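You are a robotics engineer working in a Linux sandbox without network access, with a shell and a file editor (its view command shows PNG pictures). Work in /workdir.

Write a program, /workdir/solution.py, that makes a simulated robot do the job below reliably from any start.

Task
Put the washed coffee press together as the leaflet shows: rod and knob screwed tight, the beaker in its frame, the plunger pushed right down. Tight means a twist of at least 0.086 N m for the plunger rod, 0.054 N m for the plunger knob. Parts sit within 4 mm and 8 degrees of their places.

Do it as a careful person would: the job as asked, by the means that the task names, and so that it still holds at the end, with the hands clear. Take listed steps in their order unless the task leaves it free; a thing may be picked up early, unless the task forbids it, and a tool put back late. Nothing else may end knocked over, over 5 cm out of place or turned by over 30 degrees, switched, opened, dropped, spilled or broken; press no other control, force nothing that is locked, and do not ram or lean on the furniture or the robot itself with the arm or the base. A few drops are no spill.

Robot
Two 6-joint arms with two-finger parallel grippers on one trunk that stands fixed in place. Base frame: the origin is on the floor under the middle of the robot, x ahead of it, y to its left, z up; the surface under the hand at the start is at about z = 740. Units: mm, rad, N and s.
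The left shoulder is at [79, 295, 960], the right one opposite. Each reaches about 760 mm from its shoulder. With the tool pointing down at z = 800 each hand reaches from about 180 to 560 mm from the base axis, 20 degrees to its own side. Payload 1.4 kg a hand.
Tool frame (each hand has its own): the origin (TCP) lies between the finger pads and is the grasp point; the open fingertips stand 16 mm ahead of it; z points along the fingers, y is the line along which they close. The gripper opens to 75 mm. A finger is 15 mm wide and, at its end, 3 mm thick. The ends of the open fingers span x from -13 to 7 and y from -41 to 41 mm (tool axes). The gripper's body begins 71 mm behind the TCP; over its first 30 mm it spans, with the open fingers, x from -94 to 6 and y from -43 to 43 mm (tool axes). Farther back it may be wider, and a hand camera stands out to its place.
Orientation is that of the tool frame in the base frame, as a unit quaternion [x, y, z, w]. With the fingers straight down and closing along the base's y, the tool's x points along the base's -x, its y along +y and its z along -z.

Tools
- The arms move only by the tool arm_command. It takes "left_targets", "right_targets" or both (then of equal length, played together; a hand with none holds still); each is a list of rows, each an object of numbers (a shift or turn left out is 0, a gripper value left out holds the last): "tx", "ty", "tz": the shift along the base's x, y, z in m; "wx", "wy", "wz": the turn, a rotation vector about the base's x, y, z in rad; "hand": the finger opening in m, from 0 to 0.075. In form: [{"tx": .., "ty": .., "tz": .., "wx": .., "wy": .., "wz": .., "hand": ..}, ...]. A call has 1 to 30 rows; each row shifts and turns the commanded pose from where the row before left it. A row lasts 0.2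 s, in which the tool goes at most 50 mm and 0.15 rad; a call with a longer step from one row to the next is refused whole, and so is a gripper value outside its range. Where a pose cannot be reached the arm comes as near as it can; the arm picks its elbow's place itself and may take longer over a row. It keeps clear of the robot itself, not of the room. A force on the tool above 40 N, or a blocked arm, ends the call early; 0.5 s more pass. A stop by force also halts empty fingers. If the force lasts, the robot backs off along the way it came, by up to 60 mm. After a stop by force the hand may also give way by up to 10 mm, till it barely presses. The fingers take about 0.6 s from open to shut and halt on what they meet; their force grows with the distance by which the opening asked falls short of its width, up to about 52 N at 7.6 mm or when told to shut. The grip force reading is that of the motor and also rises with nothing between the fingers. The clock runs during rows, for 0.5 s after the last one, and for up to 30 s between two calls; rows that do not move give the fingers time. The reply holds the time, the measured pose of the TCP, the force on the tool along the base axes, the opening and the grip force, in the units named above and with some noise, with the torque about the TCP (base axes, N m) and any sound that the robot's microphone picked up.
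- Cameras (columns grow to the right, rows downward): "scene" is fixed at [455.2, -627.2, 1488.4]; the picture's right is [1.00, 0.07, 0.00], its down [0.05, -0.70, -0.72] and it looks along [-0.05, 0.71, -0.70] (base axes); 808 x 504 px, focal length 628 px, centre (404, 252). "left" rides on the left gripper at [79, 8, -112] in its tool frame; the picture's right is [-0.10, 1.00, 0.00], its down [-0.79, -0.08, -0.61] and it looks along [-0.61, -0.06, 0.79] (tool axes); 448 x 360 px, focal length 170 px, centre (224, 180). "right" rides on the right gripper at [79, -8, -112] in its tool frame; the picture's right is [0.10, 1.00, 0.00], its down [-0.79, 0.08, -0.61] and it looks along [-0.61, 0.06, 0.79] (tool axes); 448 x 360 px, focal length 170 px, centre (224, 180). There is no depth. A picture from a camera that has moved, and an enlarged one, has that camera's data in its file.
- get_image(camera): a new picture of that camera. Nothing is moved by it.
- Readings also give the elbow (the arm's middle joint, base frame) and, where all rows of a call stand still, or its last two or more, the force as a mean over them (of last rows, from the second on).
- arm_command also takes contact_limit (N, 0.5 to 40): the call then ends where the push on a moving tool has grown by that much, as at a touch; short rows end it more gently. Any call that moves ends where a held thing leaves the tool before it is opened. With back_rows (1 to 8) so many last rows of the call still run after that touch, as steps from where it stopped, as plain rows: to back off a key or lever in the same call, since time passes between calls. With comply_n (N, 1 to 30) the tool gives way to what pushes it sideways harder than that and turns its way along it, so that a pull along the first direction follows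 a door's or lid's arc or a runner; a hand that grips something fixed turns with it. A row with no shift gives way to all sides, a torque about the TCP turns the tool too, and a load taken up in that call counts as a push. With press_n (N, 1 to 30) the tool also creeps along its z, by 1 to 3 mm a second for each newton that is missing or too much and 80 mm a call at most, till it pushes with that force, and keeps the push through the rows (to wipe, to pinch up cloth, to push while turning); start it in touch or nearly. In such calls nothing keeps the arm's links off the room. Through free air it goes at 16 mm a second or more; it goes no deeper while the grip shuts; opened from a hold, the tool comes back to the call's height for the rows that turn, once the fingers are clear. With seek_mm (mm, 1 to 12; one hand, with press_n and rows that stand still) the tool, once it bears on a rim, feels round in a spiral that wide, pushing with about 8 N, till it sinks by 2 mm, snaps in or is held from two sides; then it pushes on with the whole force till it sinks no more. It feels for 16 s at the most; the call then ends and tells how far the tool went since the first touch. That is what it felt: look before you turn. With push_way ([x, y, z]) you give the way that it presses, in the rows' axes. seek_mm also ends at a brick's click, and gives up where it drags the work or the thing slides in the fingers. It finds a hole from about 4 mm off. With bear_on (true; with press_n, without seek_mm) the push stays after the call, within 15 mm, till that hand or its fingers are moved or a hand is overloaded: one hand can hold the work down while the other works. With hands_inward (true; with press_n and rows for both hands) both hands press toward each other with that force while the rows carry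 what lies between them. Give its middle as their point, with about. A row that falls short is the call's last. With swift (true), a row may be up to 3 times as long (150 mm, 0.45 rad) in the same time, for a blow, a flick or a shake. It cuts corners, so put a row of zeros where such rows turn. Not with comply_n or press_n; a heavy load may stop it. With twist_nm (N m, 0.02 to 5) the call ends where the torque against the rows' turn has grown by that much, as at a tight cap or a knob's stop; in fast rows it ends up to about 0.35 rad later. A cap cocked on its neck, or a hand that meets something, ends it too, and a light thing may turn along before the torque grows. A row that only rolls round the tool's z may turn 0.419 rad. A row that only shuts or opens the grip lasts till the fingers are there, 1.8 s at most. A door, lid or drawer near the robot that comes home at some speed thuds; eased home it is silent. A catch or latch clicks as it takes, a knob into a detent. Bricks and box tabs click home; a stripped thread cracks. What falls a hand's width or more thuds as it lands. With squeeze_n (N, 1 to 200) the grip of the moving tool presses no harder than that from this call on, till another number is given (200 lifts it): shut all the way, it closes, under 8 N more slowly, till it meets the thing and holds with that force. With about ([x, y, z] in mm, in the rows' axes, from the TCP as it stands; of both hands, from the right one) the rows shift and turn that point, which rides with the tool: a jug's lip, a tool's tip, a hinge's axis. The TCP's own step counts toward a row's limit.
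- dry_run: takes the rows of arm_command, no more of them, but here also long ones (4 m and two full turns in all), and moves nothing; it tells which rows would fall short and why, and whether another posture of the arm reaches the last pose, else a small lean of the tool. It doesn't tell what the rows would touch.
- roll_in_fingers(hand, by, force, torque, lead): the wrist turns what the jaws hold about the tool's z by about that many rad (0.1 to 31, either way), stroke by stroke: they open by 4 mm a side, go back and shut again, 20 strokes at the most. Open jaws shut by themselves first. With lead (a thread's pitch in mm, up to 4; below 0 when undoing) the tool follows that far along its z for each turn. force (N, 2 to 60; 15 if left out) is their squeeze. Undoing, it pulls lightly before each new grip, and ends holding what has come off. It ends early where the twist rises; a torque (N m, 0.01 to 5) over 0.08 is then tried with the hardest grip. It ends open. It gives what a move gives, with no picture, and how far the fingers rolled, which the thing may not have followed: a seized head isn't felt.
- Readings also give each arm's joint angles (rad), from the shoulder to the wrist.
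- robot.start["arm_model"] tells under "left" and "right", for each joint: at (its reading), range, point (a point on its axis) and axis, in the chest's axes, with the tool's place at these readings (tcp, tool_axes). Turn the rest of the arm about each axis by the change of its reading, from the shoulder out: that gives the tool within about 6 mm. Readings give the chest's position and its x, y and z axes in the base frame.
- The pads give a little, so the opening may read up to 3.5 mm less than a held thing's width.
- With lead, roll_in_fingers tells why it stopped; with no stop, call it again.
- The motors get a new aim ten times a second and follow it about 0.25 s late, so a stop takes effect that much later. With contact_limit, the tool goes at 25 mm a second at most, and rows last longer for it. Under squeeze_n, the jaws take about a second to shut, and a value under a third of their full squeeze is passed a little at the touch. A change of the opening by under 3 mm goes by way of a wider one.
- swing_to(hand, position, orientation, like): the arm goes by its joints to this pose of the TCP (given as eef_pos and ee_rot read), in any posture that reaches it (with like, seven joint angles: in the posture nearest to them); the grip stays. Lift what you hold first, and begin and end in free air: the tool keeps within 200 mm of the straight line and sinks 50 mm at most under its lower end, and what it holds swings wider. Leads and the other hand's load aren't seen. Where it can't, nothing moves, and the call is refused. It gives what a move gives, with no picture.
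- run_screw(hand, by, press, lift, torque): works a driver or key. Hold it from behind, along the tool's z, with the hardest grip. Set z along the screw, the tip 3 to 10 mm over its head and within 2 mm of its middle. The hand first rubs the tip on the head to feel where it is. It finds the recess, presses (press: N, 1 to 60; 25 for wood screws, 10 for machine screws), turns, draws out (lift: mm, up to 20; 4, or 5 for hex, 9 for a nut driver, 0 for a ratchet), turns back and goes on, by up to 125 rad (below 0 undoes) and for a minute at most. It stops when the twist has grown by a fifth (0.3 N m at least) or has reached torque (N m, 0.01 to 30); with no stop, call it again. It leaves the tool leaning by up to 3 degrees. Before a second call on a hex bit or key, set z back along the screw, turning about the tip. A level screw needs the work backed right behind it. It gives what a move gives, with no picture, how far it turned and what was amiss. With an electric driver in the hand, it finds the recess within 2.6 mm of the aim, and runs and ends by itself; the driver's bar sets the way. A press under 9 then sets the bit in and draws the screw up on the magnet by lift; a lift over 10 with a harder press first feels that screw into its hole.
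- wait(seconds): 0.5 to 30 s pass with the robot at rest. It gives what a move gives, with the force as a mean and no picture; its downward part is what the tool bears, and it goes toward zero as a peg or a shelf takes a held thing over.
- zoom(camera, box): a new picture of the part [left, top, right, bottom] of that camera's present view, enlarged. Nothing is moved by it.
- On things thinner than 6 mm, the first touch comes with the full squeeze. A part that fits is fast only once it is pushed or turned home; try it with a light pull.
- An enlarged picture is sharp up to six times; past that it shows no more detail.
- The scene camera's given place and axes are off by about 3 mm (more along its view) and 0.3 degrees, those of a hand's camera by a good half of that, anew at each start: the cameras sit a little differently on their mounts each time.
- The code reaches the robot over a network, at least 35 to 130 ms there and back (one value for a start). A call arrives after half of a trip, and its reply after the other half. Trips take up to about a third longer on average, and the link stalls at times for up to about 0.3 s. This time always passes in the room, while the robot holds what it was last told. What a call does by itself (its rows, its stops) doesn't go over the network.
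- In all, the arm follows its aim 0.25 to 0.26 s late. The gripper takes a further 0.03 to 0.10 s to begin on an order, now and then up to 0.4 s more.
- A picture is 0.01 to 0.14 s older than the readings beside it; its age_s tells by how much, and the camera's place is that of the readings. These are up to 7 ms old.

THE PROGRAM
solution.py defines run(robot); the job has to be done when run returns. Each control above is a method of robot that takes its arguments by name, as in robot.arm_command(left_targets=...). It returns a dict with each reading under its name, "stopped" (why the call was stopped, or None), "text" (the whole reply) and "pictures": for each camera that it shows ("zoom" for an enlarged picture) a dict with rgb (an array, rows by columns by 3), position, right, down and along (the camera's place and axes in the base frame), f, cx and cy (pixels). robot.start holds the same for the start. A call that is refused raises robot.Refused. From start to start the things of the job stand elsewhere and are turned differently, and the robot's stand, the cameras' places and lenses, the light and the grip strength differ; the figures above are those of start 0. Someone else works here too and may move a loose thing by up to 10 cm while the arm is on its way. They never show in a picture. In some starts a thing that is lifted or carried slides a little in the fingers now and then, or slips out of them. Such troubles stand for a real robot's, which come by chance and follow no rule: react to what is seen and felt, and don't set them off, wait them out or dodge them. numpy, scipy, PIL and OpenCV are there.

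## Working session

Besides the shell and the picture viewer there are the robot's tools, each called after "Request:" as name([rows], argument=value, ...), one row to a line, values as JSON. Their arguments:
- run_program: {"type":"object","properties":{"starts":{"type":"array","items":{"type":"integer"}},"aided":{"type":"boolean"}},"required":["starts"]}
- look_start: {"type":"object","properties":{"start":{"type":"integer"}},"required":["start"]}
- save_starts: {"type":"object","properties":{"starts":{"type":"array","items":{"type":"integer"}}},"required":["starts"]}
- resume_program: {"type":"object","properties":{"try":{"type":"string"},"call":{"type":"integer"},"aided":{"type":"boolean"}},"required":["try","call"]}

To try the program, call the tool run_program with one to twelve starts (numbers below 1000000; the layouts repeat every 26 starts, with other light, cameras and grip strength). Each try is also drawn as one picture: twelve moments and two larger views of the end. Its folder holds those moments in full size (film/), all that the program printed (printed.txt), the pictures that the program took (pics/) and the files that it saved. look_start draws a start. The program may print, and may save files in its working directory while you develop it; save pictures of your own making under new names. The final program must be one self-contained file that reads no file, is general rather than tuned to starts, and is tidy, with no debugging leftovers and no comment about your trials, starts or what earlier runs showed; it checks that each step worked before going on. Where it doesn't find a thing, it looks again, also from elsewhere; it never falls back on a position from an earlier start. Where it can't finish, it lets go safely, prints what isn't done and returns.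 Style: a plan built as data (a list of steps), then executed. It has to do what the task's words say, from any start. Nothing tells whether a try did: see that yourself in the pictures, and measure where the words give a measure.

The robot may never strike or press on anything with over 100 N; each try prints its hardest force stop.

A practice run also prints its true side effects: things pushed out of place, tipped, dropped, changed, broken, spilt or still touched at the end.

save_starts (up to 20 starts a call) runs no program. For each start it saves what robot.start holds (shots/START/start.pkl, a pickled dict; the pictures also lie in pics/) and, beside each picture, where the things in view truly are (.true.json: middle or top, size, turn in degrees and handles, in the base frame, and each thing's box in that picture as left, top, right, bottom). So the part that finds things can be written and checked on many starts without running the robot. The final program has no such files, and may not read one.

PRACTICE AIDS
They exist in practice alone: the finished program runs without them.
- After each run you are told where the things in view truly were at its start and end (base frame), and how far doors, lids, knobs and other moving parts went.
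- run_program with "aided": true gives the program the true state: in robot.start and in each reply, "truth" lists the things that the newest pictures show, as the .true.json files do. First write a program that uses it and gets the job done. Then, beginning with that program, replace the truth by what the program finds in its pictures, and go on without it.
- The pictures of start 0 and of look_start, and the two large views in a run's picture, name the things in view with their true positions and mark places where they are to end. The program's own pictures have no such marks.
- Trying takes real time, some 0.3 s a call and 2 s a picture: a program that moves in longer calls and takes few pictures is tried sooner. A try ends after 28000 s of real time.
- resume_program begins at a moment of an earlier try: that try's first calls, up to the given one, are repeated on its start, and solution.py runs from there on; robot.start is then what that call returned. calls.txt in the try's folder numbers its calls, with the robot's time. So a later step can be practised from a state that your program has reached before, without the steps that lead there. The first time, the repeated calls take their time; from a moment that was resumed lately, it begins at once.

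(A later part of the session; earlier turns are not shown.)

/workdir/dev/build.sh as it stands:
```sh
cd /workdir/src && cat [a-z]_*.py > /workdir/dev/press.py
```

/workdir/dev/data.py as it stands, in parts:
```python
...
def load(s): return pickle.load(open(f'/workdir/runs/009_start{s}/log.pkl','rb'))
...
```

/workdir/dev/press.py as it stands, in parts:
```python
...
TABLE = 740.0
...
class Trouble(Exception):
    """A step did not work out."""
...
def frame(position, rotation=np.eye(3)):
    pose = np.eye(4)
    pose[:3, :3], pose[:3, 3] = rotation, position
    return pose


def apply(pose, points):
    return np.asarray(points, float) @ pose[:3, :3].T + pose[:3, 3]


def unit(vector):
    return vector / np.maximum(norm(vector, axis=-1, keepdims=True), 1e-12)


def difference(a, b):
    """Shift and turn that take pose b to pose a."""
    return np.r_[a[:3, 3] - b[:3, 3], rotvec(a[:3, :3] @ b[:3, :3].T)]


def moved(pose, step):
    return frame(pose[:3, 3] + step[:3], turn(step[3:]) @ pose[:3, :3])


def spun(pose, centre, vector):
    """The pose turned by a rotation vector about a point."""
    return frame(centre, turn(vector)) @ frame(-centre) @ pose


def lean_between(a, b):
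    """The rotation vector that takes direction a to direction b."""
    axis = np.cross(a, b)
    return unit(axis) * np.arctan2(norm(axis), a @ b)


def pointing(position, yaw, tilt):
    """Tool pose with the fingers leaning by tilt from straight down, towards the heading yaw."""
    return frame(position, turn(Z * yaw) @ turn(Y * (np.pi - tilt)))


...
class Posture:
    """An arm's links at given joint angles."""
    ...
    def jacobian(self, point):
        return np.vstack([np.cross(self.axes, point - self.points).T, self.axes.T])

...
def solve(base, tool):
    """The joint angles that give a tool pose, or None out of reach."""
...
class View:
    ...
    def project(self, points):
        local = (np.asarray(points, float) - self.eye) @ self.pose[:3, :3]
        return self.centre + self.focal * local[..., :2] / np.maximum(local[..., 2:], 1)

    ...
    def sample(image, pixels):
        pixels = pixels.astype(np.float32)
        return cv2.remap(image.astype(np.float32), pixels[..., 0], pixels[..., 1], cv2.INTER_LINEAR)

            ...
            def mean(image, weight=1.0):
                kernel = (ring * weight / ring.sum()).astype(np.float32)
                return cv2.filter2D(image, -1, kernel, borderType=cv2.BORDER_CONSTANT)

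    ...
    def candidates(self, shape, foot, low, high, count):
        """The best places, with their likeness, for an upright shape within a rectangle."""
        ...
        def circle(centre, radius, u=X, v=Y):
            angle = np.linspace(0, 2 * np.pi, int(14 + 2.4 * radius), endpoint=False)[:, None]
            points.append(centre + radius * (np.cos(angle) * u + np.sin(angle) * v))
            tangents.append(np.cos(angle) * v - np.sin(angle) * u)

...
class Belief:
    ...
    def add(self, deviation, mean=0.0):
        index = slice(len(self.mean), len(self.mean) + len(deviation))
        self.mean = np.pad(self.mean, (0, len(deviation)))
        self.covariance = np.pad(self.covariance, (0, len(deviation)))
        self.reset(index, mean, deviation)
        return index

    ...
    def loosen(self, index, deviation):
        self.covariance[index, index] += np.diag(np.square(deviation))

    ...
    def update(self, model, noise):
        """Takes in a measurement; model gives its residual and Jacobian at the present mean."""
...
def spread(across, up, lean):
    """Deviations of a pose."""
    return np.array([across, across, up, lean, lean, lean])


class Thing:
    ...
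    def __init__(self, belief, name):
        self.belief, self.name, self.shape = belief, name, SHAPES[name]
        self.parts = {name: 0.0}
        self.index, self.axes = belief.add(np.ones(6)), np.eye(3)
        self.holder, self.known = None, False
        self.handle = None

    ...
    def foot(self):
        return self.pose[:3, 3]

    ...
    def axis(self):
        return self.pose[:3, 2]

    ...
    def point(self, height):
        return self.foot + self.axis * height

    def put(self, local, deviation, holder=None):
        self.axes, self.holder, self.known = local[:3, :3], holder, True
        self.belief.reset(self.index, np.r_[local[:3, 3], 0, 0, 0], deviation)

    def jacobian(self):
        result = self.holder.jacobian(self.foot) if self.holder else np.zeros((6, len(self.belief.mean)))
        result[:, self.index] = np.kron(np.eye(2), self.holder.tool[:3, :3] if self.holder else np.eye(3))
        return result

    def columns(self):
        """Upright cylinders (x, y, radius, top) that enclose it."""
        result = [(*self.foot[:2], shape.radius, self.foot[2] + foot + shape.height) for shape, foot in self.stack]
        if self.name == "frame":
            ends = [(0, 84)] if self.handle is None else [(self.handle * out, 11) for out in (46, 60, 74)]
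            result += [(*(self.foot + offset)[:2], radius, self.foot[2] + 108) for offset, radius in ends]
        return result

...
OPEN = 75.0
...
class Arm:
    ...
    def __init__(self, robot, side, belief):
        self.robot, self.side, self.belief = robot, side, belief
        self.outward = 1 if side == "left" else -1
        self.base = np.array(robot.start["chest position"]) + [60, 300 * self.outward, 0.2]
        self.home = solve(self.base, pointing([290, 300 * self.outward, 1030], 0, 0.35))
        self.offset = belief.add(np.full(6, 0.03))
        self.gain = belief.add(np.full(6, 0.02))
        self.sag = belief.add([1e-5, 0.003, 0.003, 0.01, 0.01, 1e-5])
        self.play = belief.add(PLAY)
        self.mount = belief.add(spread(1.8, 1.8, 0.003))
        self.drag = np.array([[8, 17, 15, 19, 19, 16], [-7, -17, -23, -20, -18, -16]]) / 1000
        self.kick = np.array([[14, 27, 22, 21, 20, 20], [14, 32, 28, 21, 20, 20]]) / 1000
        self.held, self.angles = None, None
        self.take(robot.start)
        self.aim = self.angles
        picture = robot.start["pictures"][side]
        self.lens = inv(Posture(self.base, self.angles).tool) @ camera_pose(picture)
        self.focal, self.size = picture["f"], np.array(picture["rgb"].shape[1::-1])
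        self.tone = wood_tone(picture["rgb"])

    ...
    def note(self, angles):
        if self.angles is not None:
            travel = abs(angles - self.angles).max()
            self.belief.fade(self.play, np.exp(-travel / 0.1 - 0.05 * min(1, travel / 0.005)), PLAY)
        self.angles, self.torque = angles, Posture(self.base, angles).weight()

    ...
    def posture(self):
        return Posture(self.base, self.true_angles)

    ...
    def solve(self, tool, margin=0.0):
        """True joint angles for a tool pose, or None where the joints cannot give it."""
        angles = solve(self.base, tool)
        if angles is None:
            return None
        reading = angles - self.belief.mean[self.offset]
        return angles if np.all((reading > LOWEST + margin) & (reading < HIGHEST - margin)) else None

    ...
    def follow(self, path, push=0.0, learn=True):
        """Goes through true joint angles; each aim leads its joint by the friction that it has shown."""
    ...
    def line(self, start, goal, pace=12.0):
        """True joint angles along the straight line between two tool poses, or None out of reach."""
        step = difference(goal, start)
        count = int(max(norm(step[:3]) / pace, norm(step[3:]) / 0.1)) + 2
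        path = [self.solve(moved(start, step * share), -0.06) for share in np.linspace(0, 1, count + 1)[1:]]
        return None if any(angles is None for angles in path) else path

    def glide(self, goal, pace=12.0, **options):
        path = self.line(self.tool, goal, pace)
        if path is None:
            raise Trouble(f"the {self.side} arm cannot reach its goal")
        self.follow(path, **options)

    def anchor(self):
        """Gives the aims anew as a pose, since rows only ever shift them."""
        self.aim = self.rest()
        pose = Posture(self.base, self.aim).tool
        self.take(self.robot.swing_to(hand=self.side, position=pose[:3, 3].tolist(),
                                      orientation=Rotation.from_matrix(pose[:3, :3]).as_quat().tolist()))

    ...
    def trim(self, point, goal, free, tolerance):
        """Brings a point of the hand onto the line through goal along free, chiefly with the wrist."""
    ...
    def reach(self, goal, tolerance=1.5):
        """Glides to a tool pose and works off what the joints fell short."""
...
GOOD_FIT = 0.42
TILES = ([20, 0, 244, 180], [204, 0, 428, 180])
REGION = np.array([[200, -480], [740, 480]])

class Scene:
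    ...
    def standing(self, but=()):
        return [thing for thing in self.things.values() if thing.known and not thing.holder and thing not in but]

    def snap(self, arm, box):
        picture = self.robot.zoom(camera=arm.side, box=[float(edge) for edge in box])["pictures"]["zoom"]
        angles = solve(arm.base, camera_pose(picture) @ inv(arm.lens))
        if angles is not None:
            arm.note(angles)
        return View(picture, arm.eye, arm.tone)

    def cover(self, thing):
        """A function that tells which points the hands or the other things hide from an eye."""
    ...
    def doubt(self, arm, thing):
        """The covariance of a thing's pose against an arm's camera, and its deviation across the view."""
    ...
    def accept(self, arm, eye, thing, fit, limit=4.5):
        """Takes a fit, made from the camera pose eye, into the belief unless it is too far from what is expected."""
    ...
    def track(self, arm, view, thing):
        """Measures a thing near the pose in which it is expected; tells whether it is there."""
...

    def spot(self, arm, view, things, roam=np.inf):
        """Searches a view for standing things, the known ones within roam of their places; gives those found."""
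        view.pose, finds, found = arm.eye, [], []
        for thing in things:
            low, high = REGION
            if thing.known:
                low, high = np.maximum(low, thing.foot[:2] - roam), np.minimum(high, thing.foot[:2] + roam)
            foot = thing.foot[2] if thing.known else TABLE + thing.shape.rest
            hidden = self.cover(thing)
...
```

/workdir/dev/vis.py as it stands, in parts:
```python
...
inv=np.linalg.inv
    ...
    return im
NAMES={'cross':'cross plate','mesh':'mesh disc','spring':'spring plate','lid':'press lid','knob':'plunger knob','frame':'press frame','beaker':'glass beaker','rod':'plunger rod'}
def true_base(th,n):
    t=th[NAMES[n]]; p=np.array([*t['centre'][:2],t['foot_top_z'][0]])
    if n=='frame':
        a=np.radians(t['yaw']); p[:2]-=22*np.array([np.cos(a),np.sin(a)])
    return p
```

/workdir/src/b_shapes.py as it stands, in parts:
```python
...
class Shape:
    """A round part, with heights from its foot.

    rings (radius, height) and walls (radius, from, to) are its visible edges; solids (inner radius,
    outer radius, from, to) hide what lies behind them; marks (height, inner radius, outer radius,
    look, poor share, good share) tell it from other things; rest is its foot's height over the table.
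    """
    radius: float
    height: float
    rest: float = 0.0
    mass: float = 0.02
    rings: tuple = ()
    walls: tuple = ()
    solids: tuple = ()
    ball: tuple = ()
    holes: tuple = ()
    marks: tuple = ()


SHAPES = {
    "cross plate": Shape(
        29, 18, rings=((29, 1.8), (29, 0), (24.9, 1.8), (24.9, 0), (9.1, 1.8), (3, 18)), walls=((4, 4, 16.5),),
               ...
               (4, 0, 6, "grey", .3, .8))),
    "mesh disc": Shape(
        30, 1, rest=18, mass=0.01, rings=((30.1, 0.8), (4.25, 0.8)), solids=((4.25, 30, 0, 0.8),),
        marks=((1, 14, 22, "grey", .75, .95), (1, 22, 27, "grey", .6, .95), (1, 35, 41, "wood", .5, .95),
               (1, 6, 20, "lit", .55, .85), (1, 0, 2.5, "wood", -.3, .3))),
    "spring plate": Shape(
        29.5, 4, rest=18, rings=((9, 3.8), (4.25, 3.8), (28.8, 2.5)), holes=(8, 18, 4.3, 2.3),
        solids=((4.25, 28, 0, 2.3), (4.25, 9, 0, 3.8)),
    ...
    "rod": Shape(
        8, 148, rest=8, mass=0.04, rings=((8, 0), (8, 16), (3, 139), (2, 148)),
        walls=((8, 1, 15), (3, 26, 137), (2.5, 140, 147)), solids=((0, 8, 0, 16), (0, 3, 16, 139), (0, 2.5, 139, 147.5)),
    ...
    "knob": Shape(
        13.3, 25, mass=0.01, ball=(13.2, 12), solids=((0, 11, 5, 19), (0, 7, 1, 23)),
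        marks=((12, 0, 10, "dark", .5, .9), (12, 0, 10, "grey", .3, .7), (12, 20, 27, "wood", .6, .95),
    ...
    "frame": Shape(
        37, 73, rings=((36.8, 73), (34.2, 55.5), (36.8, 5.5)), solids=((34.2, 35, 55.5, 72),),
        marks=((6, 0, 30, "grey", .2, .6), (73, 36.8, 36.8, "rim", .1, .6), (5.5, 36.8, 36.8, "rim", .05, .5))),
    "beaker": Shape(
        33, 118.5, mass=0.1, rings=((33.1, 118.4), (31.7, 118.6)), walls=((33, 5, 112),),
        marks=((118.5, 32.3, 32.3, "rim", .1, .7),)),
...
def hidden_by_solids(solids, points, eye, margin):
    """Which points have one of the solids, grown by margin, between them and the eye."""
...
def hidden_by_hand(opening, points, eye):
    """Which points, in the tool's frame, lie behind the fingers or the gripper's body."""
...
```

```bash
cd /workdir/src; python3 - <<'E'
s=open('b_shapes.py').read()
s=s.replace("    mass: float = 0.02\n","    mass: float = 0.02\n    quality: float = 0.65\n")
s=s.replace("30, 1, rest=18, mass=0.01,","30, 1, rest=18, mass=0.01, quality=0.8,").replace("29.5, 4, rest=18,","29.5, 4, rest=18, quality=0.6,")
s=s.replace("rest=8, mass=0.04,","rest=8, mass=0.04, quality=0.54,").replace("13.3, 25, mass=0.01,","13.3, 25, mass=0.01, quality=0.73,").replace("37, 73, rings","37, 73, quality=0.68, rings").replace("33, 118.5, mass=0.1,","33, 118.5, mass=0.1, quality=0.62,")
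s=s.replace("rest is its foot's height over the table.","rest is its foot's height over the table,\n    quality the share of its edges that a picture usually shows.")
open('b_shapes.py','w').write(s)
s=open('e_arm.py').read()
s=s.replace("belief.add([1e-5, 0.003, 0.003, 0.01, 0.01, 1e-5])","belief.add([1e-5, 0.002, 0.002, 0.008, 0.008, 1e-5], [0, 0.001, 0.001, 0.008, 0.008, 0])")
s=s.replace("belief.add(np.full(6, 0.02))","belief.add(np.full(6, 0.015))")
open('e_arm.py','w').write(s)
s=open('d_belief.py').read()
s=s.replace("self.holder, self.known = None, False\n","self.holder, self.known, self.merit = None, False, 0.0\n")
open('d_belief.py','w').write(s)
s=open('f_scene.py').read()
a=s.index("    def spot(")
s=s[:a]+'''    def search(self, view, thing, roam):
        """Likely poses of a standing thing in a view, within roam of its place, as (merit, fit)."""
        low, high = REGION
        if thing.known:
            low, high = np.maximum(low, thing.foot[:2] - roam), np.minimum(high, thing.foot[:2] + roam)
        hidden = self.cover(thing)
        for likeness, place in view.candidates(thing.shape, TABLE + thing.shape.rest, low, high, 3):
            ray = place + Z * thing.height / 2 - view.eye
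            fits = [view.fit(thing.stack, frame(place + ray * depth), np.diag(spread(20, 20, 0.03) ** 2), 3.5, hidden)
                    for depth in (0, -0.06, 0.06)]
            fit = max(filter(None, fits), key=lambda fit: fit.quality, default=None)
            if fit and fit.quality > GOOD_FIT:
                yield min(likeness, 1) * min(fit.quality / thing.shape.quality, 1.05), fit

    def spot(self, arm, view, things, roam=np.inf):
        """Searches a view for things, the best matches first, and gives those that it found.

        Each sighting adds to a thing's merit; a match elsewhere counts only if it has more merit than that.
        """
        view.pose, found = arm.eye, []
        finds = [(merit - 0.2 * (thing.name == "beaker"), merit, thing, fit)
                 for thing in things for merit, fit in self.search(view, thing, roam) if merit > 0.68]
        for _, merit, thing, fit in sorted(finds, key=lambda find: -find[0]):
            place = apply(arm.eye @ inv(view.pose), fit.pose[:3, 3])
            rivals = [other for other in self.standing([thing])
                      if norm((other.foot - place)[:2]) < 0.8 * (other.shape.radius + thing.shape.radius)]
            if thing in found or any(other in found or other.merit > merit for other in rivals):
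                continue
            if thing.known and self.accept(arm, view.pose, thing, fit):
                thing.merit += merit
            elif merit > thing.merit and self.adopt(arm, view.pose, thing, fit, place):
                thing.merit = merit
            else:
                continue
            found.append(thing)
            for other in rivals:
                other.known, other.merit = False, 0.0
        return found

    def adopt(self, arm, eye, thing, fit, place):
        """Takes a fit as a thing's new place, if the thing can stand there at the size that it shows."""
        before = self.belief.mean.copy(), self.belief.covariance.copy(), thing.axes, thing.known
        thing.put(frame([*place[:2], TABLE + thing.shape.rest]), spread(60, 0.2, 0.003))
        if self.accept(arm, eye, thing, fit):
            return True
        self.belief.mean, self.belief.covariance, thing.axes, thing.known = before
        return False

    def find_handle(self, view):
        """Finds which way the frame's black handle points, if the view shows it."""
        holder = self.things["frame"]
        angles = np.linspace(0, 2 * np.pi, 120, endpoint=False)
        headings = np.c_[np.cos(angles), np.sin(angles), 0 * angles]
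        points = holder.foot + np.array([headings * out + Z * up for out, up in HANDLE]).transpose(1, 0, 2)
        seen = ~self.cover(holder)(points.reshape(-1, 3), view.eye).reshape(points.shape[:2])
        score = (view.sample(view.dark, view.project(points)) * seen).mean(1)
        score = (score + np.roll(score, 1) + np.roll(score, -1)) / 3
        if score.max() > 0.6:
            holder.handle = headings[score.argmax()]

    def window(self, arm, things, margin):
        """The part of an arm's picture that shows the things."""
        back, low, high = inv(arm.eye), [], []
        for thing in things:
            balls = thing.balls()
            local = apply(back @ thing.pose, balls[:, :3])
            depth = np.maximum(local[:, 2:], 20)
            pixels = arm.size / 2 + arm.focal * local[:, :2] / depth
            room = arm.focal * (balls[:, 3:] + margin + 2 * self.doubt(arm, thing)[1]) / depth * 1.2
            low.append((pixels - room).min(0))
            high.append((pixels + room).max(0))
        low, high = np.clip(np.min(low, 0), 0, arm.size), np.clip(np.max(high, 0), 0, arm.size)
        half = arm.size / 2 * np.clip(((high - low) / arm.size).max(), 1 / 6, 1)
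        centre = np.clip((low + high) / 2, half, arm.size - half)
        return np.r_[centre - half, centre + half]

    def look(self, arm, *things):
        """Measures things in one enlarged picture; tells for each whether it was seen."""
        view = self.snap(arm, self.window(arm, things, 3))
        return [self.track(arm, view, thing) or
                (not thing.holder and self.doubt(arm, thing)[1] > 2 and bool(self.spot(arm, view, [thing], 25)))
                for thing in things]


'''
s=s.replace("REGION = ","HANDLE = ((48, 88), (56, 97), (66, 98), (73, 88), (75, 72), (75, 56))\nREGION = ")
open('f_scene.py','w').write(s)
E
cat > g_plan.py <<'E'
# ---------------------------------------------------------------- choosing poses and ways

def gap_to_columns(balls, columns):
    if not len(columns):
        return np.inf
    out = norm(balls[:, None, :2] - columns[:, :2], axis=2) - columns[:, 2]
    up = balls[:, 2:3] - columns[:, 3]
    return (np.hypot(np.maximum(out, 0), np.maximum(up, 0)) + np.minimum(np.maximum(out, up), 0) - balls[:, 3:]).min()


def lifted(pose, height):
    return frame(Z * height) @ pose


class Planner(Scene):
    """Finds poses and ways that keep the arms clear of the things and of each other."""

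    def gauge(self, arm, opening, touching=(), load=None, alone=False):
        """A function that gives an arm's least clearance at true joint angles.

        The fingers and the load (a thing and its pose in the hand) may meet the things in touching, and then
        the table and the board too. With alone, the other arm is taken to be out of the way.
        """
        others = [column for thing in self.standing(touching) for column in thing.columns()]
        near = [column for thing in touching if not thing.holder for column in thing.columns()]
        for_links, for_fingers = np.array(others + near + self.board), np.array(others + ([] if touching else self.board))
        other = self.other(arm)
        facing = np.vstack(other.balls(other.home if alone else other.true_angles, other.opening)[:2])
        if other.held and not alone:
            facing = np.vstack([facing, np.c_[apply(other.held.pose, other.held.balls()[:, :3]), other.held.balls()[:, 3]]])
        if load:
            carried = np.c_[apply(load[1], load[0].balls()[:, :3]), load[0].balls()[:, 3]]

        def gap(angles):
            links, fingers, tool = arm.balls(angles, opening)
            if load:
                fingers = np.vstack([fingers, np.c_[apply(tool, carried[:, :3]), carried[:, 3]]])
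            both = np.vstack([links, fingers])
            low = links if touching else both
            trunk = np.maximum(both[6:, 0] - 110, both[6:, 2] - 1030) - both[6:, 3]
            apart = norm(both[:, None, :3] - facing[:, :3], axis=2) - both[:, 3:] - facing[:, 3]
            return min(gap_to_columns(links, for_links), gap_to_columns(fingers, for_fingers),
                       (low[:, 2] - low[:, 3]).min() - TABLE, trunk.min(), apart.min() - 10)
        return gap

    @staticmethod
    def strain(angles):
        """How awkward joint angles are."""
        return (0.3 * angles[5] ** 2 + angles[4] ** 2 + 2 * max(0, 1.1 - angles[2]) ** 2
                + 4 * max(0, abs(angles[3]) - 1.15) ** 2)

    def stance(self, arm, tool, centre, gap, shifts=(0, 25, 55)):
        """The best turn of a tool pose about the upright through centre, as (cost, pose); no pose if none fits.

        The pose must also fit when lifted by the shifts.
        """
        radial = np.arctan2(*(centre - arm.base)[1::-1]) - np.arctan2(tool[0, 1], tool[1, 1]) * -1
        best = np.inf, None
        for swing in np.linspace(-1.5, 1.5, 21):
            pose = spun(tool, centre, Z * (radial + swing))
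            path = [arm.solve(lifted(pose, shift), 0.05) for shift in shifts]
            if any(angles is None for angles in path) or max(map(self.strain, path)) > best[0]:
                continue
            room = min(map(gap, path))
            cost = max(map(self.strain, path)) + 12 / max(room, 1)
            if room > 3 and cost < best[0]:
                best = cost, pose
        return best

    @staticmethod
    def raised(arm, pose, height):
        """The pose lifted to a height, and drawn towards the shoulder as far as it must be to be reached."""
        pose = lifted(pose, max(0, height - pose[2, 3]))
        inward = unit((arm.base - pose[:3, 3]) * [1, 1, 0])
        for shift in range(0, 200, 10):
            for lean in (0, 0.15, 0.3):
                nearer = moved(pose, np.r_[inward * shift, np.cross(Z, inward) * lean * (shift > 0)])
                if arm.solve(nearer, 0.03) is not None:
                    return nearer
        return pose

    def route(self, arm, goal):
        """True joint angles that lead up, across and down to a tool pose, or None."""
        gap = self.gauge(arm, arm.opening, load=arm.held and (arm.held, arm.held.local))
        start, end = arm.tool, arm.solve(goal, -0.06)
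        if end is None:
            return None
        floor, best = min(gap(arm.true_angles), gap(end), 15) - 4, (8, None)
        for height in (0, 860, 910, 960, 1010, 1060, 1110):
            tops = [self.raised(arm, pose, height) for pose in (start, goal)]
            up, down = arm.line(start, tops[0], 25), arm.line(goal, tops[1], 25)
            if up is None or down is None:
                continue
            count = int(max(abs(down[-1] - up[-1]) / [.06, .06, .07, .1, .1, .12])) + 2
            across = list(np.linspace(up[-1], down[-1], count + 1)[1:])
            room = min(map(gap, across))
            if room > best[0] and min(map(gap, up + down)) > floor:
                best = room, up + across + down[-2::-1] + [end]
                if room > 35:
                    break
        return best[1]

    def travel(self, arm, goal):
        path = self.route(arm, goal)
        if path is None:
            self.retire(self.other(arm))
            path = self.route(arm, goal)
        if path is None:
            raise Trouble(f"no free way for the {arm.side} arm")
        arm.follow(path)
        arm.anchor()

    def retire(self, arm):
        """Takes an arm back to its own side."""
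        if abs(arm.true_angles - arm.home).max() > 0.15:
            path = self.route(arm, Posture(arm.base, arm.home).tool)
            if path is None:
                raise Trouble(f"no free way back for the {arm.side} arm")
            arm.follow(path)

    def lookout(self, arm, points, things, across=None, tilts=(0.7, 0.9, 1.1, 1.3)):
        """A tool pose from which an arm's camera sees points on the things, if it can be at right angles to across."""
        centre, other = points.mean(0), self.other(arm)
        gap, back = self.gauge(arm, arm.opening), inv(other.tool)
        solids = [([x, y, 0], [(0, radius, 0, top)]) for thing in self.standing(things) for x, y, radius, top in thing.columns()]
        radial, best = np.arctan2(*(centre - arm.base)[1::-1]), (np.inf, None)
        for swing, tilt, distance in product(np.linspace(-1.2, 1.2, 13), tilts, (200, 240, 290, 350)):
            axes = pointing(centre, radial + swing, tilt)[:3, :3]
            sight = axes @ unit(Z - 0.1 * X)
            eye = centre - sight * distance
            pose = frame(eye - axes @ arm.lens[:3, 3], axes)
            angles = arm.solve(pose, 0.05)
            if angles is None:
                continue
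            cost = distance / 200 + 0.3 * self.strain(angles)
            if across is not None:
                cost += 3 * (unit(sight[:2]) @ unit(across[:2])) ** 2
            if cost < best[0]:
                hidden = [hidden_by_hand(other.opening, apply(back, points), apply(back, eye))]
                hidden += [hidden_by_solids(solid, points - origin, eye - origin, 3) for origin, solid in solids]
                room = gap(angles)
                cost += 4 * np.any(hidden, 0).mean() + 15 / max(room, 1)
                if room > 20 and cost < best[0]:
                    best = cost, pose
        if best[1] is None:
            raise Trouble(f"the {arm.side} camera finds no place to look from")
        return best[1]


E
sed -i 's/- np.arctan2(tool\[0, 1\], tool\[1, 1\]) \* -1/+ np.arctan2(tool[0, 1], tool[1, 1])/' g_plan.py
cat > h_job.py <<'E'
# ---------------------------------------------------------------- handling the parts

@dataclass
class Grip:
    """How a part is held: at which height and how far ahead of the TCP, how wide it is there, how hard."""
    height: float
    ahead: float
    width: float
    force: float
    opening: float = OPEN
    tilts: tuple = (0.26, 0.4, 0.55, 0.7, 0.1)


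GRIPS = {
    "cross plate": Grip(11, 9, 8, 20, opening=34),
    "mesh disc": Grip(0.5, 9, 60, 15),
    "spring plate": Grip(1.5, 9, 59, 15),
    "rod": Grip(128, 2, 6, 45, opening=30),
    "lid": Grip(32, 9, 18.4, 25, opening=44),
    "knob": Grip(12.5, 8, 26.4, 25, opening=50),
}
SURVEY = ((310, 140, 1010, -0.2, 0.3), (340, 200, 1010, -0.3, 0.75), (320, 260, 1000, 0.2, 0.45),
          (330, 60, 980, -0.5, 0.6), (400, 230, 980, -0.7, 0.5), (260, 200, 980, -0.5, 0.1))


class Job(Planner):
    """The steps of the job."""

    def seek(self, things, enough=1.4):
        """Looks over the table from one place after another till all the things have been seen well."""
        for round_, (x, y, z, yaw, tilt) in enumerate(SURVEY):
            for arm in self.arms:
                if arm.held or all(thing.merit > enough for thing in things) and (round_ > 0 or self.board):
                    continue
                self.retire(self.other(arm))
                self.travel(arm, pointing([x, y * arm.outward, z], yaw * arm.outward, tilt))
                for box in TILES:
                    view = self.snap(arm, box)
                    for thing in self.standing(things):
                        self.track(arm, view, thing)
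                    self.spot(arm, view, [thing for thing in things if thing.merit > enough], 70)
                    self.spot(arm, view, [thing for thing in things if thing.merit <= enough])
                    if self.things["frame"].known and self.things["frame"].handle is None:
                        view.pose = arm.eye
                        self.find_handle(view)
        missing = [thing.name for thing in things if not thing.known]
        if missing:
            raise Trouble("could not find the " + ", the ".join(missing))

    def survey(self):
        self.seek(list(self.things.values()))
        mesh, rod = (self.things[name].foot for name in ("mesh disc", "rod"))
        self.board = [(*place[:2], 62, TABLE + 8) for place in np.linspace(mesh, rod, 4)]
        self.board += [(*self.things[name].foot[:2], 26, TABLE + 18) for name in ("mesh disc", "spring plate")]

    def grasp(self, thing, foot, tilt):
        """A tool pose that holds the thing, were its foot there; it is still to be turned about the upright."""
        grip = GRIPS[thing.name]
        return pointing(foot + Z * grip.height, 0, tilt) @ frame(-Z * grip.ahead)

    def choose_grasp(self, thing, goal, near=()):
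        """The arm and tool pose that best take the thing, and then can put its foot at the goal."""
        grip, best = GRIPS[thing.name], (np.inf, None, None)
        for arm, (rank, tilt) in product(self.arms, enumerate(grip.tilts)):
            if arm.held or 0.3 * rank > best[0]:
                continue
            tool = self.grasp(thing, thing.foot, tilt)
            cost, pose = self.stance(arm, tool, thing.foot, self.gauge(arm, grip.opening, [thing], alone=True))
            if cost + 0.3 * rank < best[0]:
                gap = self.gauge(arm, grip.width + 10, [thing, *near], (thing, inv(tool) @ frame(thing.foot)), alone=True)
                cost += 0.3 * rank + self.stance(arm, self.grasp(thing, goal, tilt), goal, gap, (0, 30))[0]
                best = min(best, (cost, arm, pose), key=lambda choice: choice[0])
        if best[1] is None:
            raise Trouble(f"no way to take the {thing.name}")
        return best[1:]

    def relocate(self, arm, thing):
        """Searches for a thing that is not where it was: first from where the arm is, then over the whole table."""
        thing.merit = 0.0
        if not self.spot(arm, self.snap(arm, [74, 0, 374, 241]), [thing], 130):
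            thing.known = False
            self.seek([thing], 0.7)

    def pick(self, thing, goal, near=()):
        """Takes a thing up so that it can be brought to the goal; gives the arm that holds it."""
        grip = GRIPS[thing.name]
        for _ in range(5):
            arm, pose = self.choose_grasp(thing, goal, near)
            offset = inv(frame(thing.foot)) @ pose
            self.retire(self.other(arm))
            arm.grip(grip.opening)
            self.travel(arm, lifted(pose, 55))
            seen = self.look(arm, thing)[0]
            for height in (22, 0):
                if seen:
                    arm.reach(lifted(frame(thing.foot) @ offset, height), 4 if height else 1.5)
                    seen = self.look(arm, thing)[0]
            if seen and norm(difference(frame(thing.foot) @ offset, arm.tool)[:3]) > 2:
                arm.reach(frame(thing.foot) @ offset)
            if seen and self.close_on(arm, thing):
                return arm
            arm.grip(grip.opening)
            arm.glide(frame(thing.foot + Z * 55) @ offset)
            if not self.look(arm, thing)[0]:
                self.relocate(arm, thing)
        raise Trouble(f"could not take the {thing.name}")

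    def close_on(self, arm, thing):
        """Shuts the fingers on a thing and lifts it; tells whether it came along."""
        grip = GRIPS[thing.name]
        arm.grip(0, grip.force)
        arm.grip(0, grip.force)
        if not -4 < arm.opening - grip.width < 2:
            return False
        local, place = inv(arm.tool) @ thing.pose, thing.pose
        local[1, 3] -= apply(local, Z * grip.height)[1]
        thing.put(local, [1.5, 0.8, 1.5, 0.02, 0.05, 0.02], arm)
        arm.held = thing
        arm.glide(lifted(arm.tool, 30), 6)
        if self.holds(arm):
            return True
        arm.held = None
        thing.put(place, spread(3, 0.2, 0.003))
        return False

    @staticmethod
    def holds(arm):
        return -4 < arm.opening - GRIPS[arm.held.name].width < 2

    def release(self, arm, pose, deviation):
        """Lets go of what an arm holds, which then is at the pose, and lifts the hand clear."""
        thing = arm.held
        arm.grip(min(GRIPS[thing.name].width + 14, OPEN))
        arm.held = None
        thing.put(pose, deviation)
        arm.glide(lifted(arm.tool, 45))

    def carrying_pose(self, arm, foot, near=()):
        """The best tool pose that holds the load upright with its foot at a place."""
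        thing = arm.held
        tool = spun(arm.tool, thing.foot, lean_between(thing.axis, Z))
        gap = self.gauge(arm, arm.opening + 10, [thing, *near], (thing, thing.local), alone=True)
        pose = self.stance(arm, frame(foot - thing.foot) @ tool, foot, gap, (0, 30))[1]
        if pose is None:
            raise Trouble(f"no way to bring the {thing.name} to its place")
        return pose

    def align(self, arm, target, height, tolerance, hover=9.0):
        """Holds the load so that a turn of the shoulder alone takes its foot to a height on the target's axis.

        The other joints stick while the shoulder turns, which makes that way true. Gives the turn per mm of descent.
        """
        thing, watcher = arm.held, self.other(arm)
        self.retire(watcher)
        self.travel(arm, lifted(self.carrying_pose(arm, target.point(height), [target]), 30))
        self.look(arm, thing, target)
        points = np.array([target.point(height + up) + out for up in (-8, 0, 10, 25) for out in (0 * X, 8 * X, -8 * X, 8 * Y, -8 * Y)])
        self.travel(watcher, self.lookout(watcher, points, [target], points[0] - arm.eye[:3, 3]))
        for _ in range(12):
            seen = np.array([self.look(eye, target, thing) for eye in (watcher, arm)])
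            if not self.holds(arm) or not seen.any(0).all():
                raise Trouble(f"lost sight of the {thing.name} or the {target.name}")
            way = arm.posture.jacobian(thing.foot)[:3, 1]
            mouth, lean = target.point(height), lean_between(thing.axis, target.axis)
            above = (thing.foot - mouth)[2]
            miss = norm(thing.foot - mouth - way * above / way[2])
            if norm(lean) > 0.05 or miss > 5 or not 3 < above < hover + 7:
                shift = mouth + way * hover / way[2] - thing.foot
                arm.glide(frame(shift) @ spun(arm.tool, thing.foot, lean), 6)
            elif miss > tolerance:
                arm.trim(thing.foot, mouth, way, tolerance / 2)
            else:
                return above, -1 / way[2]
        raise Trouble(f"could not line the {thing.name} up")

    def dip(self, arm, above, rate, depth):
        """Turns the shoulder alone, till the load is depth below the mouth."""
        start = arm.true_angles
        arm.follow([start + np.eye(6)[1] * rate * down for down in np.linspace(0, above + depth, 9)[1:]], learn=False)

    def stack(self, name, foot):
        """Lays a disc over the cross plate's stud, where its foot comes to that height."""
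        disc, base = self.things[name], self.things["cross plate"]
        arm = self.pick(disc, base.point(18), [base])
        self.dip(arm, *self.align(arm, base, 18, 0.5), 7)
        self.belief.loosen(base.index, spread(2, 0, 0))
        self.look(arm, disc, base)
        self.look(self.other(arm), disc, base)
        self.release(arm, lifted(base.pose, foot), spread(1, 1, 0.02))
        self.look(arm, disc, base)
        self.look(self.other(arm), disc, base)
        disc.known, base.parts[name] = False, foot


E
cat > z_run.py <<'E'
PLAN = [
    (Job.survey,),
    (Job.stack, "mesh disc", 1.8),
    (Job.stack, "spring plate", 2.6),
]


def run(robot):
    job = Job(robot)
    for step, *arguments in PLAN:
        step(job, *arguments)
E
sh ../dev/build.sh
cat > /workdir/dev/harness.py <<'E'
"""Development wrapper: logs, overlays, checkpoints."""
import sys,pickle,os,traceback,time
import numpy as np,cv2
import press as P
np.set_printoptions(precision=1,suppress=True,linewidth=200)
class Rec:
    def __init__(s,robot): s.r=robot; s.n=0; s.start=robot.start; s.Refused=robot.Refused; s.last=None; s.truth={}
    def __getattr__(s,name):
        if name.startswith('__'): raise AttributeError(name)
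        def f(**k):
            s.n+=1; r=getattr(s.r,name)(**k); s.last=r
            if r.get('truth'): s.truth.update({t['name']:t for t in r['truth']})
            for l in r['text'].split('\n'):
                if any(w in l for w in('sound','heard','short','thud','click','crack','slid')): log('  TEXT',l[:200])
            return r
        return f
rec=None; views=[]
def log(*a): print(f'[{rec.n if rec else 0}]',*a,flush=True)
def wrap(cls,name,after=None,before=None):
    f=getattr(cls,name)
    def g(s,*a,**k):
        if before: before(s,*a,**k)
        r=f(s,*a,**k)
        if after: after(r,s,*a,**k)
        return r
    setattr(cls,name,g)
fits=[]
wrap(P.View,'fit',lambda r,s,*a:fits.append((s,r)))
def draw(view,fit,col):
    if fit is None: return
    for u,w in zip(view.project(fit.points),fit.weights): cv2.circle(view.over,tuple(np.round(u*4).astype(int).tolist()),3,col if w>.4 else (255,0,0),-1,cv2.LINE_AA,2)
def flush():
    while views:
        v=views.pop(); cv2.imwrite(f'v{v.n:04d}.jpg',v.over[...,::-1],[1,92])
def snapped(v,s,arm,box):
    flush(); v.n=rec.n; v.over=v.rgb.copy(); cv2.putText(v.over,f'{rec.n} {arm.side[0]}',(3,14),0,.5,(255,255,0)); views.append(v); cv2.imwrite(f'r{v.n:04d}.png',v.rgb[...,::-1])
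    if DUMP:
        robot=s.robot; s.robot=None
        for a in s.arms: a.robot=None
        pickle.dump((s,arm.side,dict(rgb=v.rgb,f=v.focal,cx=v.centre[0]+.5,cy=v.centre[1]+.5)),open(f's{v.n:04d}.pkl','wb')); attach(s,robot)
wrap(P.Scene,'snap',snapped); DUMP=True
sur=[0]
wrap(P.Belief,'surprise',lambda r,*a:sur.__setitem__(0,r))
pre={}
def tracked(ok,s,arm,view,t):
    f=max([f for v,f in fits if f],key=lambda f:f.quality,default=None); draw(view,f,(0,255,0) if ok else (0,160,255))
    if not ok or VERBOSE: log(f'   {arm.side[0]} {t.name[:6]}',('ok' if ok else 'NO'),f'q{f.quality:.2f} n{len(f.points)} s{sur[0]:.1f}' if f else '-',f'sd{pre["sd"]:.1f}',t.foot-pre['p'] if ok else '')
def pretrack(s,arm,view,t): fits.clear(); sur[0]=-1; pre.update(p=t.foot,sd=s.doubt(arm,t)[1])
wrap(P.Scene,'track',tracked,pretrack); VERBOSE=True
def spotted(r,s,arm,view,things,roam=0):
    if things: log('   spot',arm.side[0],[(t.name[:6],*t.foot[:2].round().astype(int).tolist(),round(float(t.merit),1)) for t in r])
wrap(P.Scene,'spot',spotted)
def attach(job,robot):
    job.robot=robot
    for a in job.arms: a.robot=robot
def save(job,i):
    robot=job.robot; attach(job,None); pickle.dump((job,i,rec.n),open(f'step{i}.pkl','wb')); attach(job,robot)
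def run(robot,resume=None,stop=99,extra=None):
    global rec
    rec=Rec(robot); first=0
    if resume: job,first,rec.n=pickle.load(open(resume,'rb')); attach(job,rec)
    else: job=P.Job(rec)
    try:
        for i,(step,*args) in list(enumerate(P.PLAN))[first:stop]:
            save(job,i); log('STEP',i,step.__name__,args); step(job,*args)
        save(job,min(stop,len(P.PLAN))); log('END')
        if extra: extra(job)
    except Exception: print(traceback.format_exc()[-900:])
    flush()
E
cat > /workdir/solution.py <<'E'
import sys; sys.path.insert(0,'/workdir/dev')
import harness as H, hooks
def run(robot): H.run(robot)
E
cat > /workdir/dev/hooks.py <<'E'
from harness import *
import harness as H
from press import *
wrap(Job,'choose_grasp',lambda r,s,t,*a:log('grasp',t.name,r[0].side,'tilt %.2f'%np.arccos(-r[1][2,2]),r[0].solve(r[1])*57.3))
wrap(Arm,'grip',lambda r,s,o,*a,**k:log(' grip',s.side[0],o,'->',s.opening))
wrap(Arm,'glide',lambda r,s,g,*a,**k:log(' glide',s.side[0],'miss',difference(g,s.tool)*[1,1,1,57,57,57]))
st={}
wrap(Arm,'nudge',lambda r,s,d:log('  nudge',(d*1e3)[2:5],((s.angles-st['q'])*1e3)),lambda s,d:st.update(q=s.angles))
wrap(Planner,'travel',lambda r,s,a,g:log(' travel',a.side[0],g[:3,3],'miss',difference(g,a.tool)*[1,1,1,57,57,57]))
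def looked(r,s,arm,*T):
    if len(T)==2:
        a,b=sorted(T,key=lambda t:t.name=='cross plate'); log('  rel',a.foot-b.foot,'lean',lean_between(a.axis,b.axis)[:2]*57.3)
wrap(Scene,'look',looked)
E
cat > /workdir/dev/mock.py <<'E'
"""Plans offline from true layouts, with an ideal robot."""
import pickle,glob,json,sys
import press as P; from press import *
from vis import true_base
SHORT={'cross plate':'cross','mesh disc':'mesh','spring plate':'spring'}
def layout(s):
    th={}
    for f in glob.glob(f'/workdir/shots/{s}/**/*.true.json',recursive=True):
        d=json.load(open(f)); th.update({t['name']:t for t in (d['things'] if isinstance(d,dict) else d)})
    return th
class Fake:
    class Refused(Exception): pass
def make(s):
    r=Fake(); r.start=pickle.load(open(f'/workdir/shots/{s}/start.pkl','rb')); job=Job(r); th=layout(s)
    for n,t in job.things.items():
        t.put(frame([*true_base(th,SHORT.get(n,n))[:2],TABLE+t.shape.rest]),spread(.3,.1,.003)); t.merit=2
    a=np.radians(th['press frame']['yaw']); job.things['frame'].handle=np.array([np.cos(a),np.sin(a),0])
    job.seek=lambda *a:None; job.survey()
    for arm in job.arms: arm.note(arm.home)
    return job
E
cd /workdir/dev; python3 - <<'E'
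from mock import *
import time
np.set_printoptions(precision=0,suppress=True,linewidth=200)
job=make(4)
for arm in job.arms:
    for x,y,z,yaw,tilt in SURVEY: print(arm.solve(pointing([x,y*arm.outward,z],yaw*arm.outward,tilt))*57.3, job.route(arm,pointing([x,y*arm.outward,z],yaw*arm.outward,tilt)) is not None)
    print(arm.home*57.3)
for s in range(13):
    job=make(s); o=[]; t0=time.time(); base=job.things['cross plate']
    for n,h in (('mesh disc',18),('spring plate',18),('rod',18),('lid',150),('knob',150)):
        try: a,p=job.choose_grasp(job.things[n],base.point(h),[base]); o.append(f'{n[:4]} {a.side[0]} {np.arccos(-p[2,2]):.2f} '+str(job.route(a,lifted(p,55)) is not None)[0])
        except Trouble as e: o.append(n[:4]+' NONE')
        job.things[n].known=False
    print(s,o,'%.1f'%(time.time()-t0))
E
```

```text
[-33.  -0.  97.  67.  -6. -21.] True
[-21. -24. 124.  36.  -2.  -2.] True
[-12. -15. 114.  57. -10. -21.] True
[-44.  -1. 110.  38.  -9. -13.] True
[ -8.   2. 104.  49.  15.  29.] True
[-27.  -6. 110.  71.   0.   2.] True
[  0. -17. 107.  69.   0.   0.]
[33. -0. 97. 67.  6. 21.] True
[ 21. -24. 124.  36.   2.   3.] True
[ 12. -15. 114.  57.  10.  21.] True
[ 44.  -1. 110.  38.   9.  13.] True
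[  8.   2. 104.  49. -15. -29.] True
[ 27.  -6. 110.  71.  -0.  -2.] True
[  0. -17. 107.  69.   0.   0.]
0 ['mesh r 0.26 T', 'spri r 0.40 T', 'rod l 0.26 T', 'lid r 0.26 T', 'knob r 0.26 T'] 1.6
1 ['mesh l 0.26 T', 'spri l 0.40 T', 'rod l 0.55 T', 'lid r 0.26 T', 'knob r 0.26 T'] 1.0
2 ['mesh r 0.26 T', 'spri r 0.40 T', 'rod r 0.55 T', 'lid r 0.26 T', 'knob r 0.26 T'] 2.0
3 ['mesh l 0.26 T', 'spri l 0.55 T', 'rod l 0.55 T', 'lid r 0.26 T', 'knob r 0.26 T'] 1.0
4 ['mesh l 0.26 T', 'spri l 0.55 T', 'rod l 0.26 T', 'lid r 0.26 T', 'knob r 0.26 T'] 1.3
5 ['mesh r 0.26 T', 'spri l 0.55 T', 'rod l 0.55 T', 'lid r 0.26 T', 'knob r 0.26 T'] 1.7
6 ['mesh l 0.26 T', 'spri r 0.55 T', 'rod l 0.40 T', 'lid r 0.26 T', 'knob r 0.26 T'] 2.0
7 ['mesh l 0.40 T', 'spri l 0.55 T', 'rod l 0.55 T', 'lid l 0.55 T', 'knob l 0.55 T'] 2.0
8 ['mesh l 0.26 T', 'spri l 0.40 T', 'rod l 0.55 T', 'lid l 0.55 T', 'knob l 0.55 T'] 1.3
9 ['mesh r 0.26 T', 'spri r 0.40 T', 'rod l 0.55 T', 'lid r 0.40 T', 'knob r 0.40 T'] 1.8
10 ['mesh l 0.26 T', 'spri l 0.40 T', 'rod l 0.70 T', 'lid l 0.40 T', 'knob l 0.55 T'] 1.3
11 ['mesh l 0.26 T', 'spri l 0.40 T', 'rod l 0.26 T', 'lid l 0.26 T', 'knob r 0.40 T'] 1.5
12 ['mesh l 0.26 T', 'spri l 0.40 T', 'rod l 0.40 T', 'lid r 0.40 T', 'knob r 0.26 T'] 1.4
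```

Request:
run_program(starts=[4])

```text
start 4: the program ran to its end; ended at 232 s after 150 calls; force stops 0; side effects: none; picture: runs/014_start4/film.png
truly, at the start (base frame, mm): cross plate middle [367.0, -20.0, 749.0], turned -124.0 degrees; mesh disc middle [320.0, 136.0, 759.0], turned -90.0 degrees; spring plate middle [415.0, 135.0, 760.0], turned -90.0 degrees; press lid middle [350.0, -143.0, 759.0], turned -54.0 degrees; glass beaker middle [491.0, -142.0, 799.0], turned 106.0 degrees; press frame middle [513.0, 12.0, 793.0], turned 31.0 degrees; plunger rod middle [495.0, 135.0, 822.0], turned 180.0 degrees; plunger knob middle [397.0, -231.0, 752.0], turned -162.0 degrees; drying board middle [400.0, 135.0, 749.0], turned -90.0 degrees; pizza box lid flap middle [435.0, 378.0, 741.0], turned to 0.0 degrees (shut 90.0, open 0.0); tea towel middle [387.0, -407.0, 757.0]
truly, at the end (base frame, mm): cross plate middle [364.0, -17.0, 749.0], turned -124.0 degrees; mesh disc middle [363.0, -18.0, 743.0], turned -148.0 degrees; spring plate middle [363.0, -17.0, 745.0], turned -121.0 degrees; press lid middle [350.0, -143.0, 759.0], turned -54.0 degrees; glass beaker middle [491.0, -142.0, 799.0], turned 106.0 degrees; press frame middle [513.0, 12.0, 793.0], turned 31.0 degrees; plunger rod middle [495.0, 135.0, 822.0], turned 180.0 degrees; plunger knob middle [397.0, -231.0, 752.0], turned -162.0 degrees; drying board middle [400.0, 135.0, 749.0], turned -90.0 degrees; tea towel middle [387.0, -407.0, 757.0]; leaflet middle [740.0, 48.0, 873.0], turned -79.0 degrees; pizza box lid flap middle [435.0, 378.0, 741.0], turned to 0.0 degrees (shut 90.0, open 0.0); yellow napkin middle [627.0, -411.0, 755.0]
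truly, parts that move: pizza box lid flap turns from 90 (shut) to 0 (open) degrees: 0 at the start, 0 to 0 on the way, 0 at the end; pizza box right lid wing turns from 90 (shut) to 0 (open) degrees: 0 at the start, 0 to 0 on the way, 0 at the end; pizza box lid turns from 90 (shut) to 0 (open) degrees: 0 at the start, 0 to 0 on the way, 0 at the end; pizza box left lid wing turns from 90 (shut) to 0 (open) degrees: 0 at the start, 0 to 0 on the way, 0 at the end; pizza box right back ear turns from 90 (shut) to 0 (open) degrees: 0 at the start, 0 to 0 on the way, 0 at the end; pizza box back wall turns from 90 (shut) to 0 (open) degrees: -0 at the start, -0 to -0 on the way, -0 at the end
rel [ 4.3 -4.1 27.9] lean [ 0.  -0.1]
[125]   nudge [0.1 7.1 1.8] [ 3.1 -0.3  1.2  7.8  1.5  0. ]
[126]   nudge [-0.  -2.   7.8] [ 0.2  0.3 -0.3 -5.3  9.   0. ]
[127]   nudge [ 0.   3.8 -0.9] [ 0.  -0.1 -0.3  9.8 -0.  -0. ]
[128]   nudge [-0.  -5.3 -1.1] [ -0.3  -0.1   0.2 -13.8  -1.9  -0. ]
[129]   nudge [ 0.1  8.1 -0.1] [-1.8  0.  -0.3  5.8 -0.1  0. ]
[130]   nudge [ 0.   2.8 -4.7] [-1.5  0.1 -1.2 -1.5 -7.2  0.1]
[131]    r cross  ok q0.57 n127 s0.3 sd0.4 [ 0.  0. -0.]
[131]    r spring NO q0.23 n94 s-1.0 sd1.3 
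[131]   rel [ 3.9 -4.5 28.3] lean [ 0.1 -0.2]
[132]    l cross  ok q0.58 n123 s1.3 sd1.3 [-0.  -0.1  0. ]
[132]    l spring ok q0.64 n320 s1.9 sd0.1 [-0.  0.  0.]
[132]   rel [ 4.  -3.8 28. ] lean [-0.1 -0.2]
[133]   nudge [0.  4.8 1.5] [ 1.2  0.4  1.3  5.   3.5 -0.1]
[134]   nudge [-0.  -1.8  0.5] [ 1.6  0.2 -0.1 -5.1  0.2 -0. ]
[135]   nudge [0.  3.5 3.6] [ 1.9 -0.   0.3  7.2  2.   0. ]
[136]   nudge [-0.  -3.7  5.8] [-0.4 -0.1 -0.2 -2.1  5.1 -0. ]
[137]    r cross  ok q0.57 n126 s0.5 sd0.4 [ 0.  0. -0.]
[137]    r spring NO q0.27 n96 s-1.0 sd1.1 
[137]   rel [ 2.7 -3.  27.2] lean [ 0.  -0.9]
[138]    l cross  ok q0.58 n117 s0.9 sd1.1 [0. 0. 0.]
[138]    l spring ok q0.63 n321 s2.8 sd0.1 [-0.  0.  0.]
[138]   rel [ 1.9 -4.  27.2] lean [ 0.  -0.9]
[139]   nudge [-0.  -0.6 -8. ] [ 0.4 -0.7  2.2 -5.6 -7.3 -0.3]
[140]   nudge [0.  1.9 0.2] [-0.5 -0.1 -0.5  1.7  0.2 -0.1]
[141]   nudge [ 0.   0.9 -1.2] [ 0.4  0.3  0.1 -0.  -1.1  0. ]
[142]    r cross  ok q0.56 n124 s0.3 sd0.3 [ 0.  0. -0.]
[142]    r spring NO q0.25 n94 s-1.0 sd0.9 
[142]   rel [ 3.2 -3.2 27.5] lean [-0.1 -0.5]
[143]    l cross  ok q0.58 n119 s0.8 sd0.9 [-0. -0.  0.]
[143]    l spring ok q0.64 n321 s2.1 sd0.1 [-0. -0. -0.]
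[143]   rel [ 3.3 -3.5 27.6] lean [-0.2 -0.5]
[145]    l spring ok q0.62 n305 s0.8 sd0.1 [ 0. -0. -0.]
[145]    l cross  ok q0.44 n91 s0.9 sd2.2 [-0.3  0.4  0. ]
[145]   rel [-1.   1.2 12.3] lean [-1.6 -1.9]
[146]    r spring NO q0.22 n85 s-1.0 sd0.9 
[146]    r cross  ok q0.54 n86 s1.2 sd1.2 [-1.   0.7 -0. ]
[146]   rel [-0.6  0.8 11.9] lean [-1.6 -2. ]
[147]  grip l 73 -> 73.3
[148]  glide l miss [-1.   2.1  1.7  0.2  0.2  0.1]
[149]    l spring ok q0.60 n303 s2.4 sd2.0 [-0.1 -0.1  0.4]
[149]    l cross  ok q0.54 n113 s1.1 sd1.1 [-0.1 -0.4  0. ]
[149]   rel [-0.2  0.4  2.7] lean [0.  0.1]
[150]    r spring ok q0.59 n284 s0.6 sd1.0 [-0.1  0.1  0.3]
[150]    r cross  ok q0.54 n118 s1.7 sd0.3 [ 0.  -0.1 -0. ]
[150]   rel [-0.5  0.7  3.1] lean [-0.   0.1]
[150] END
```

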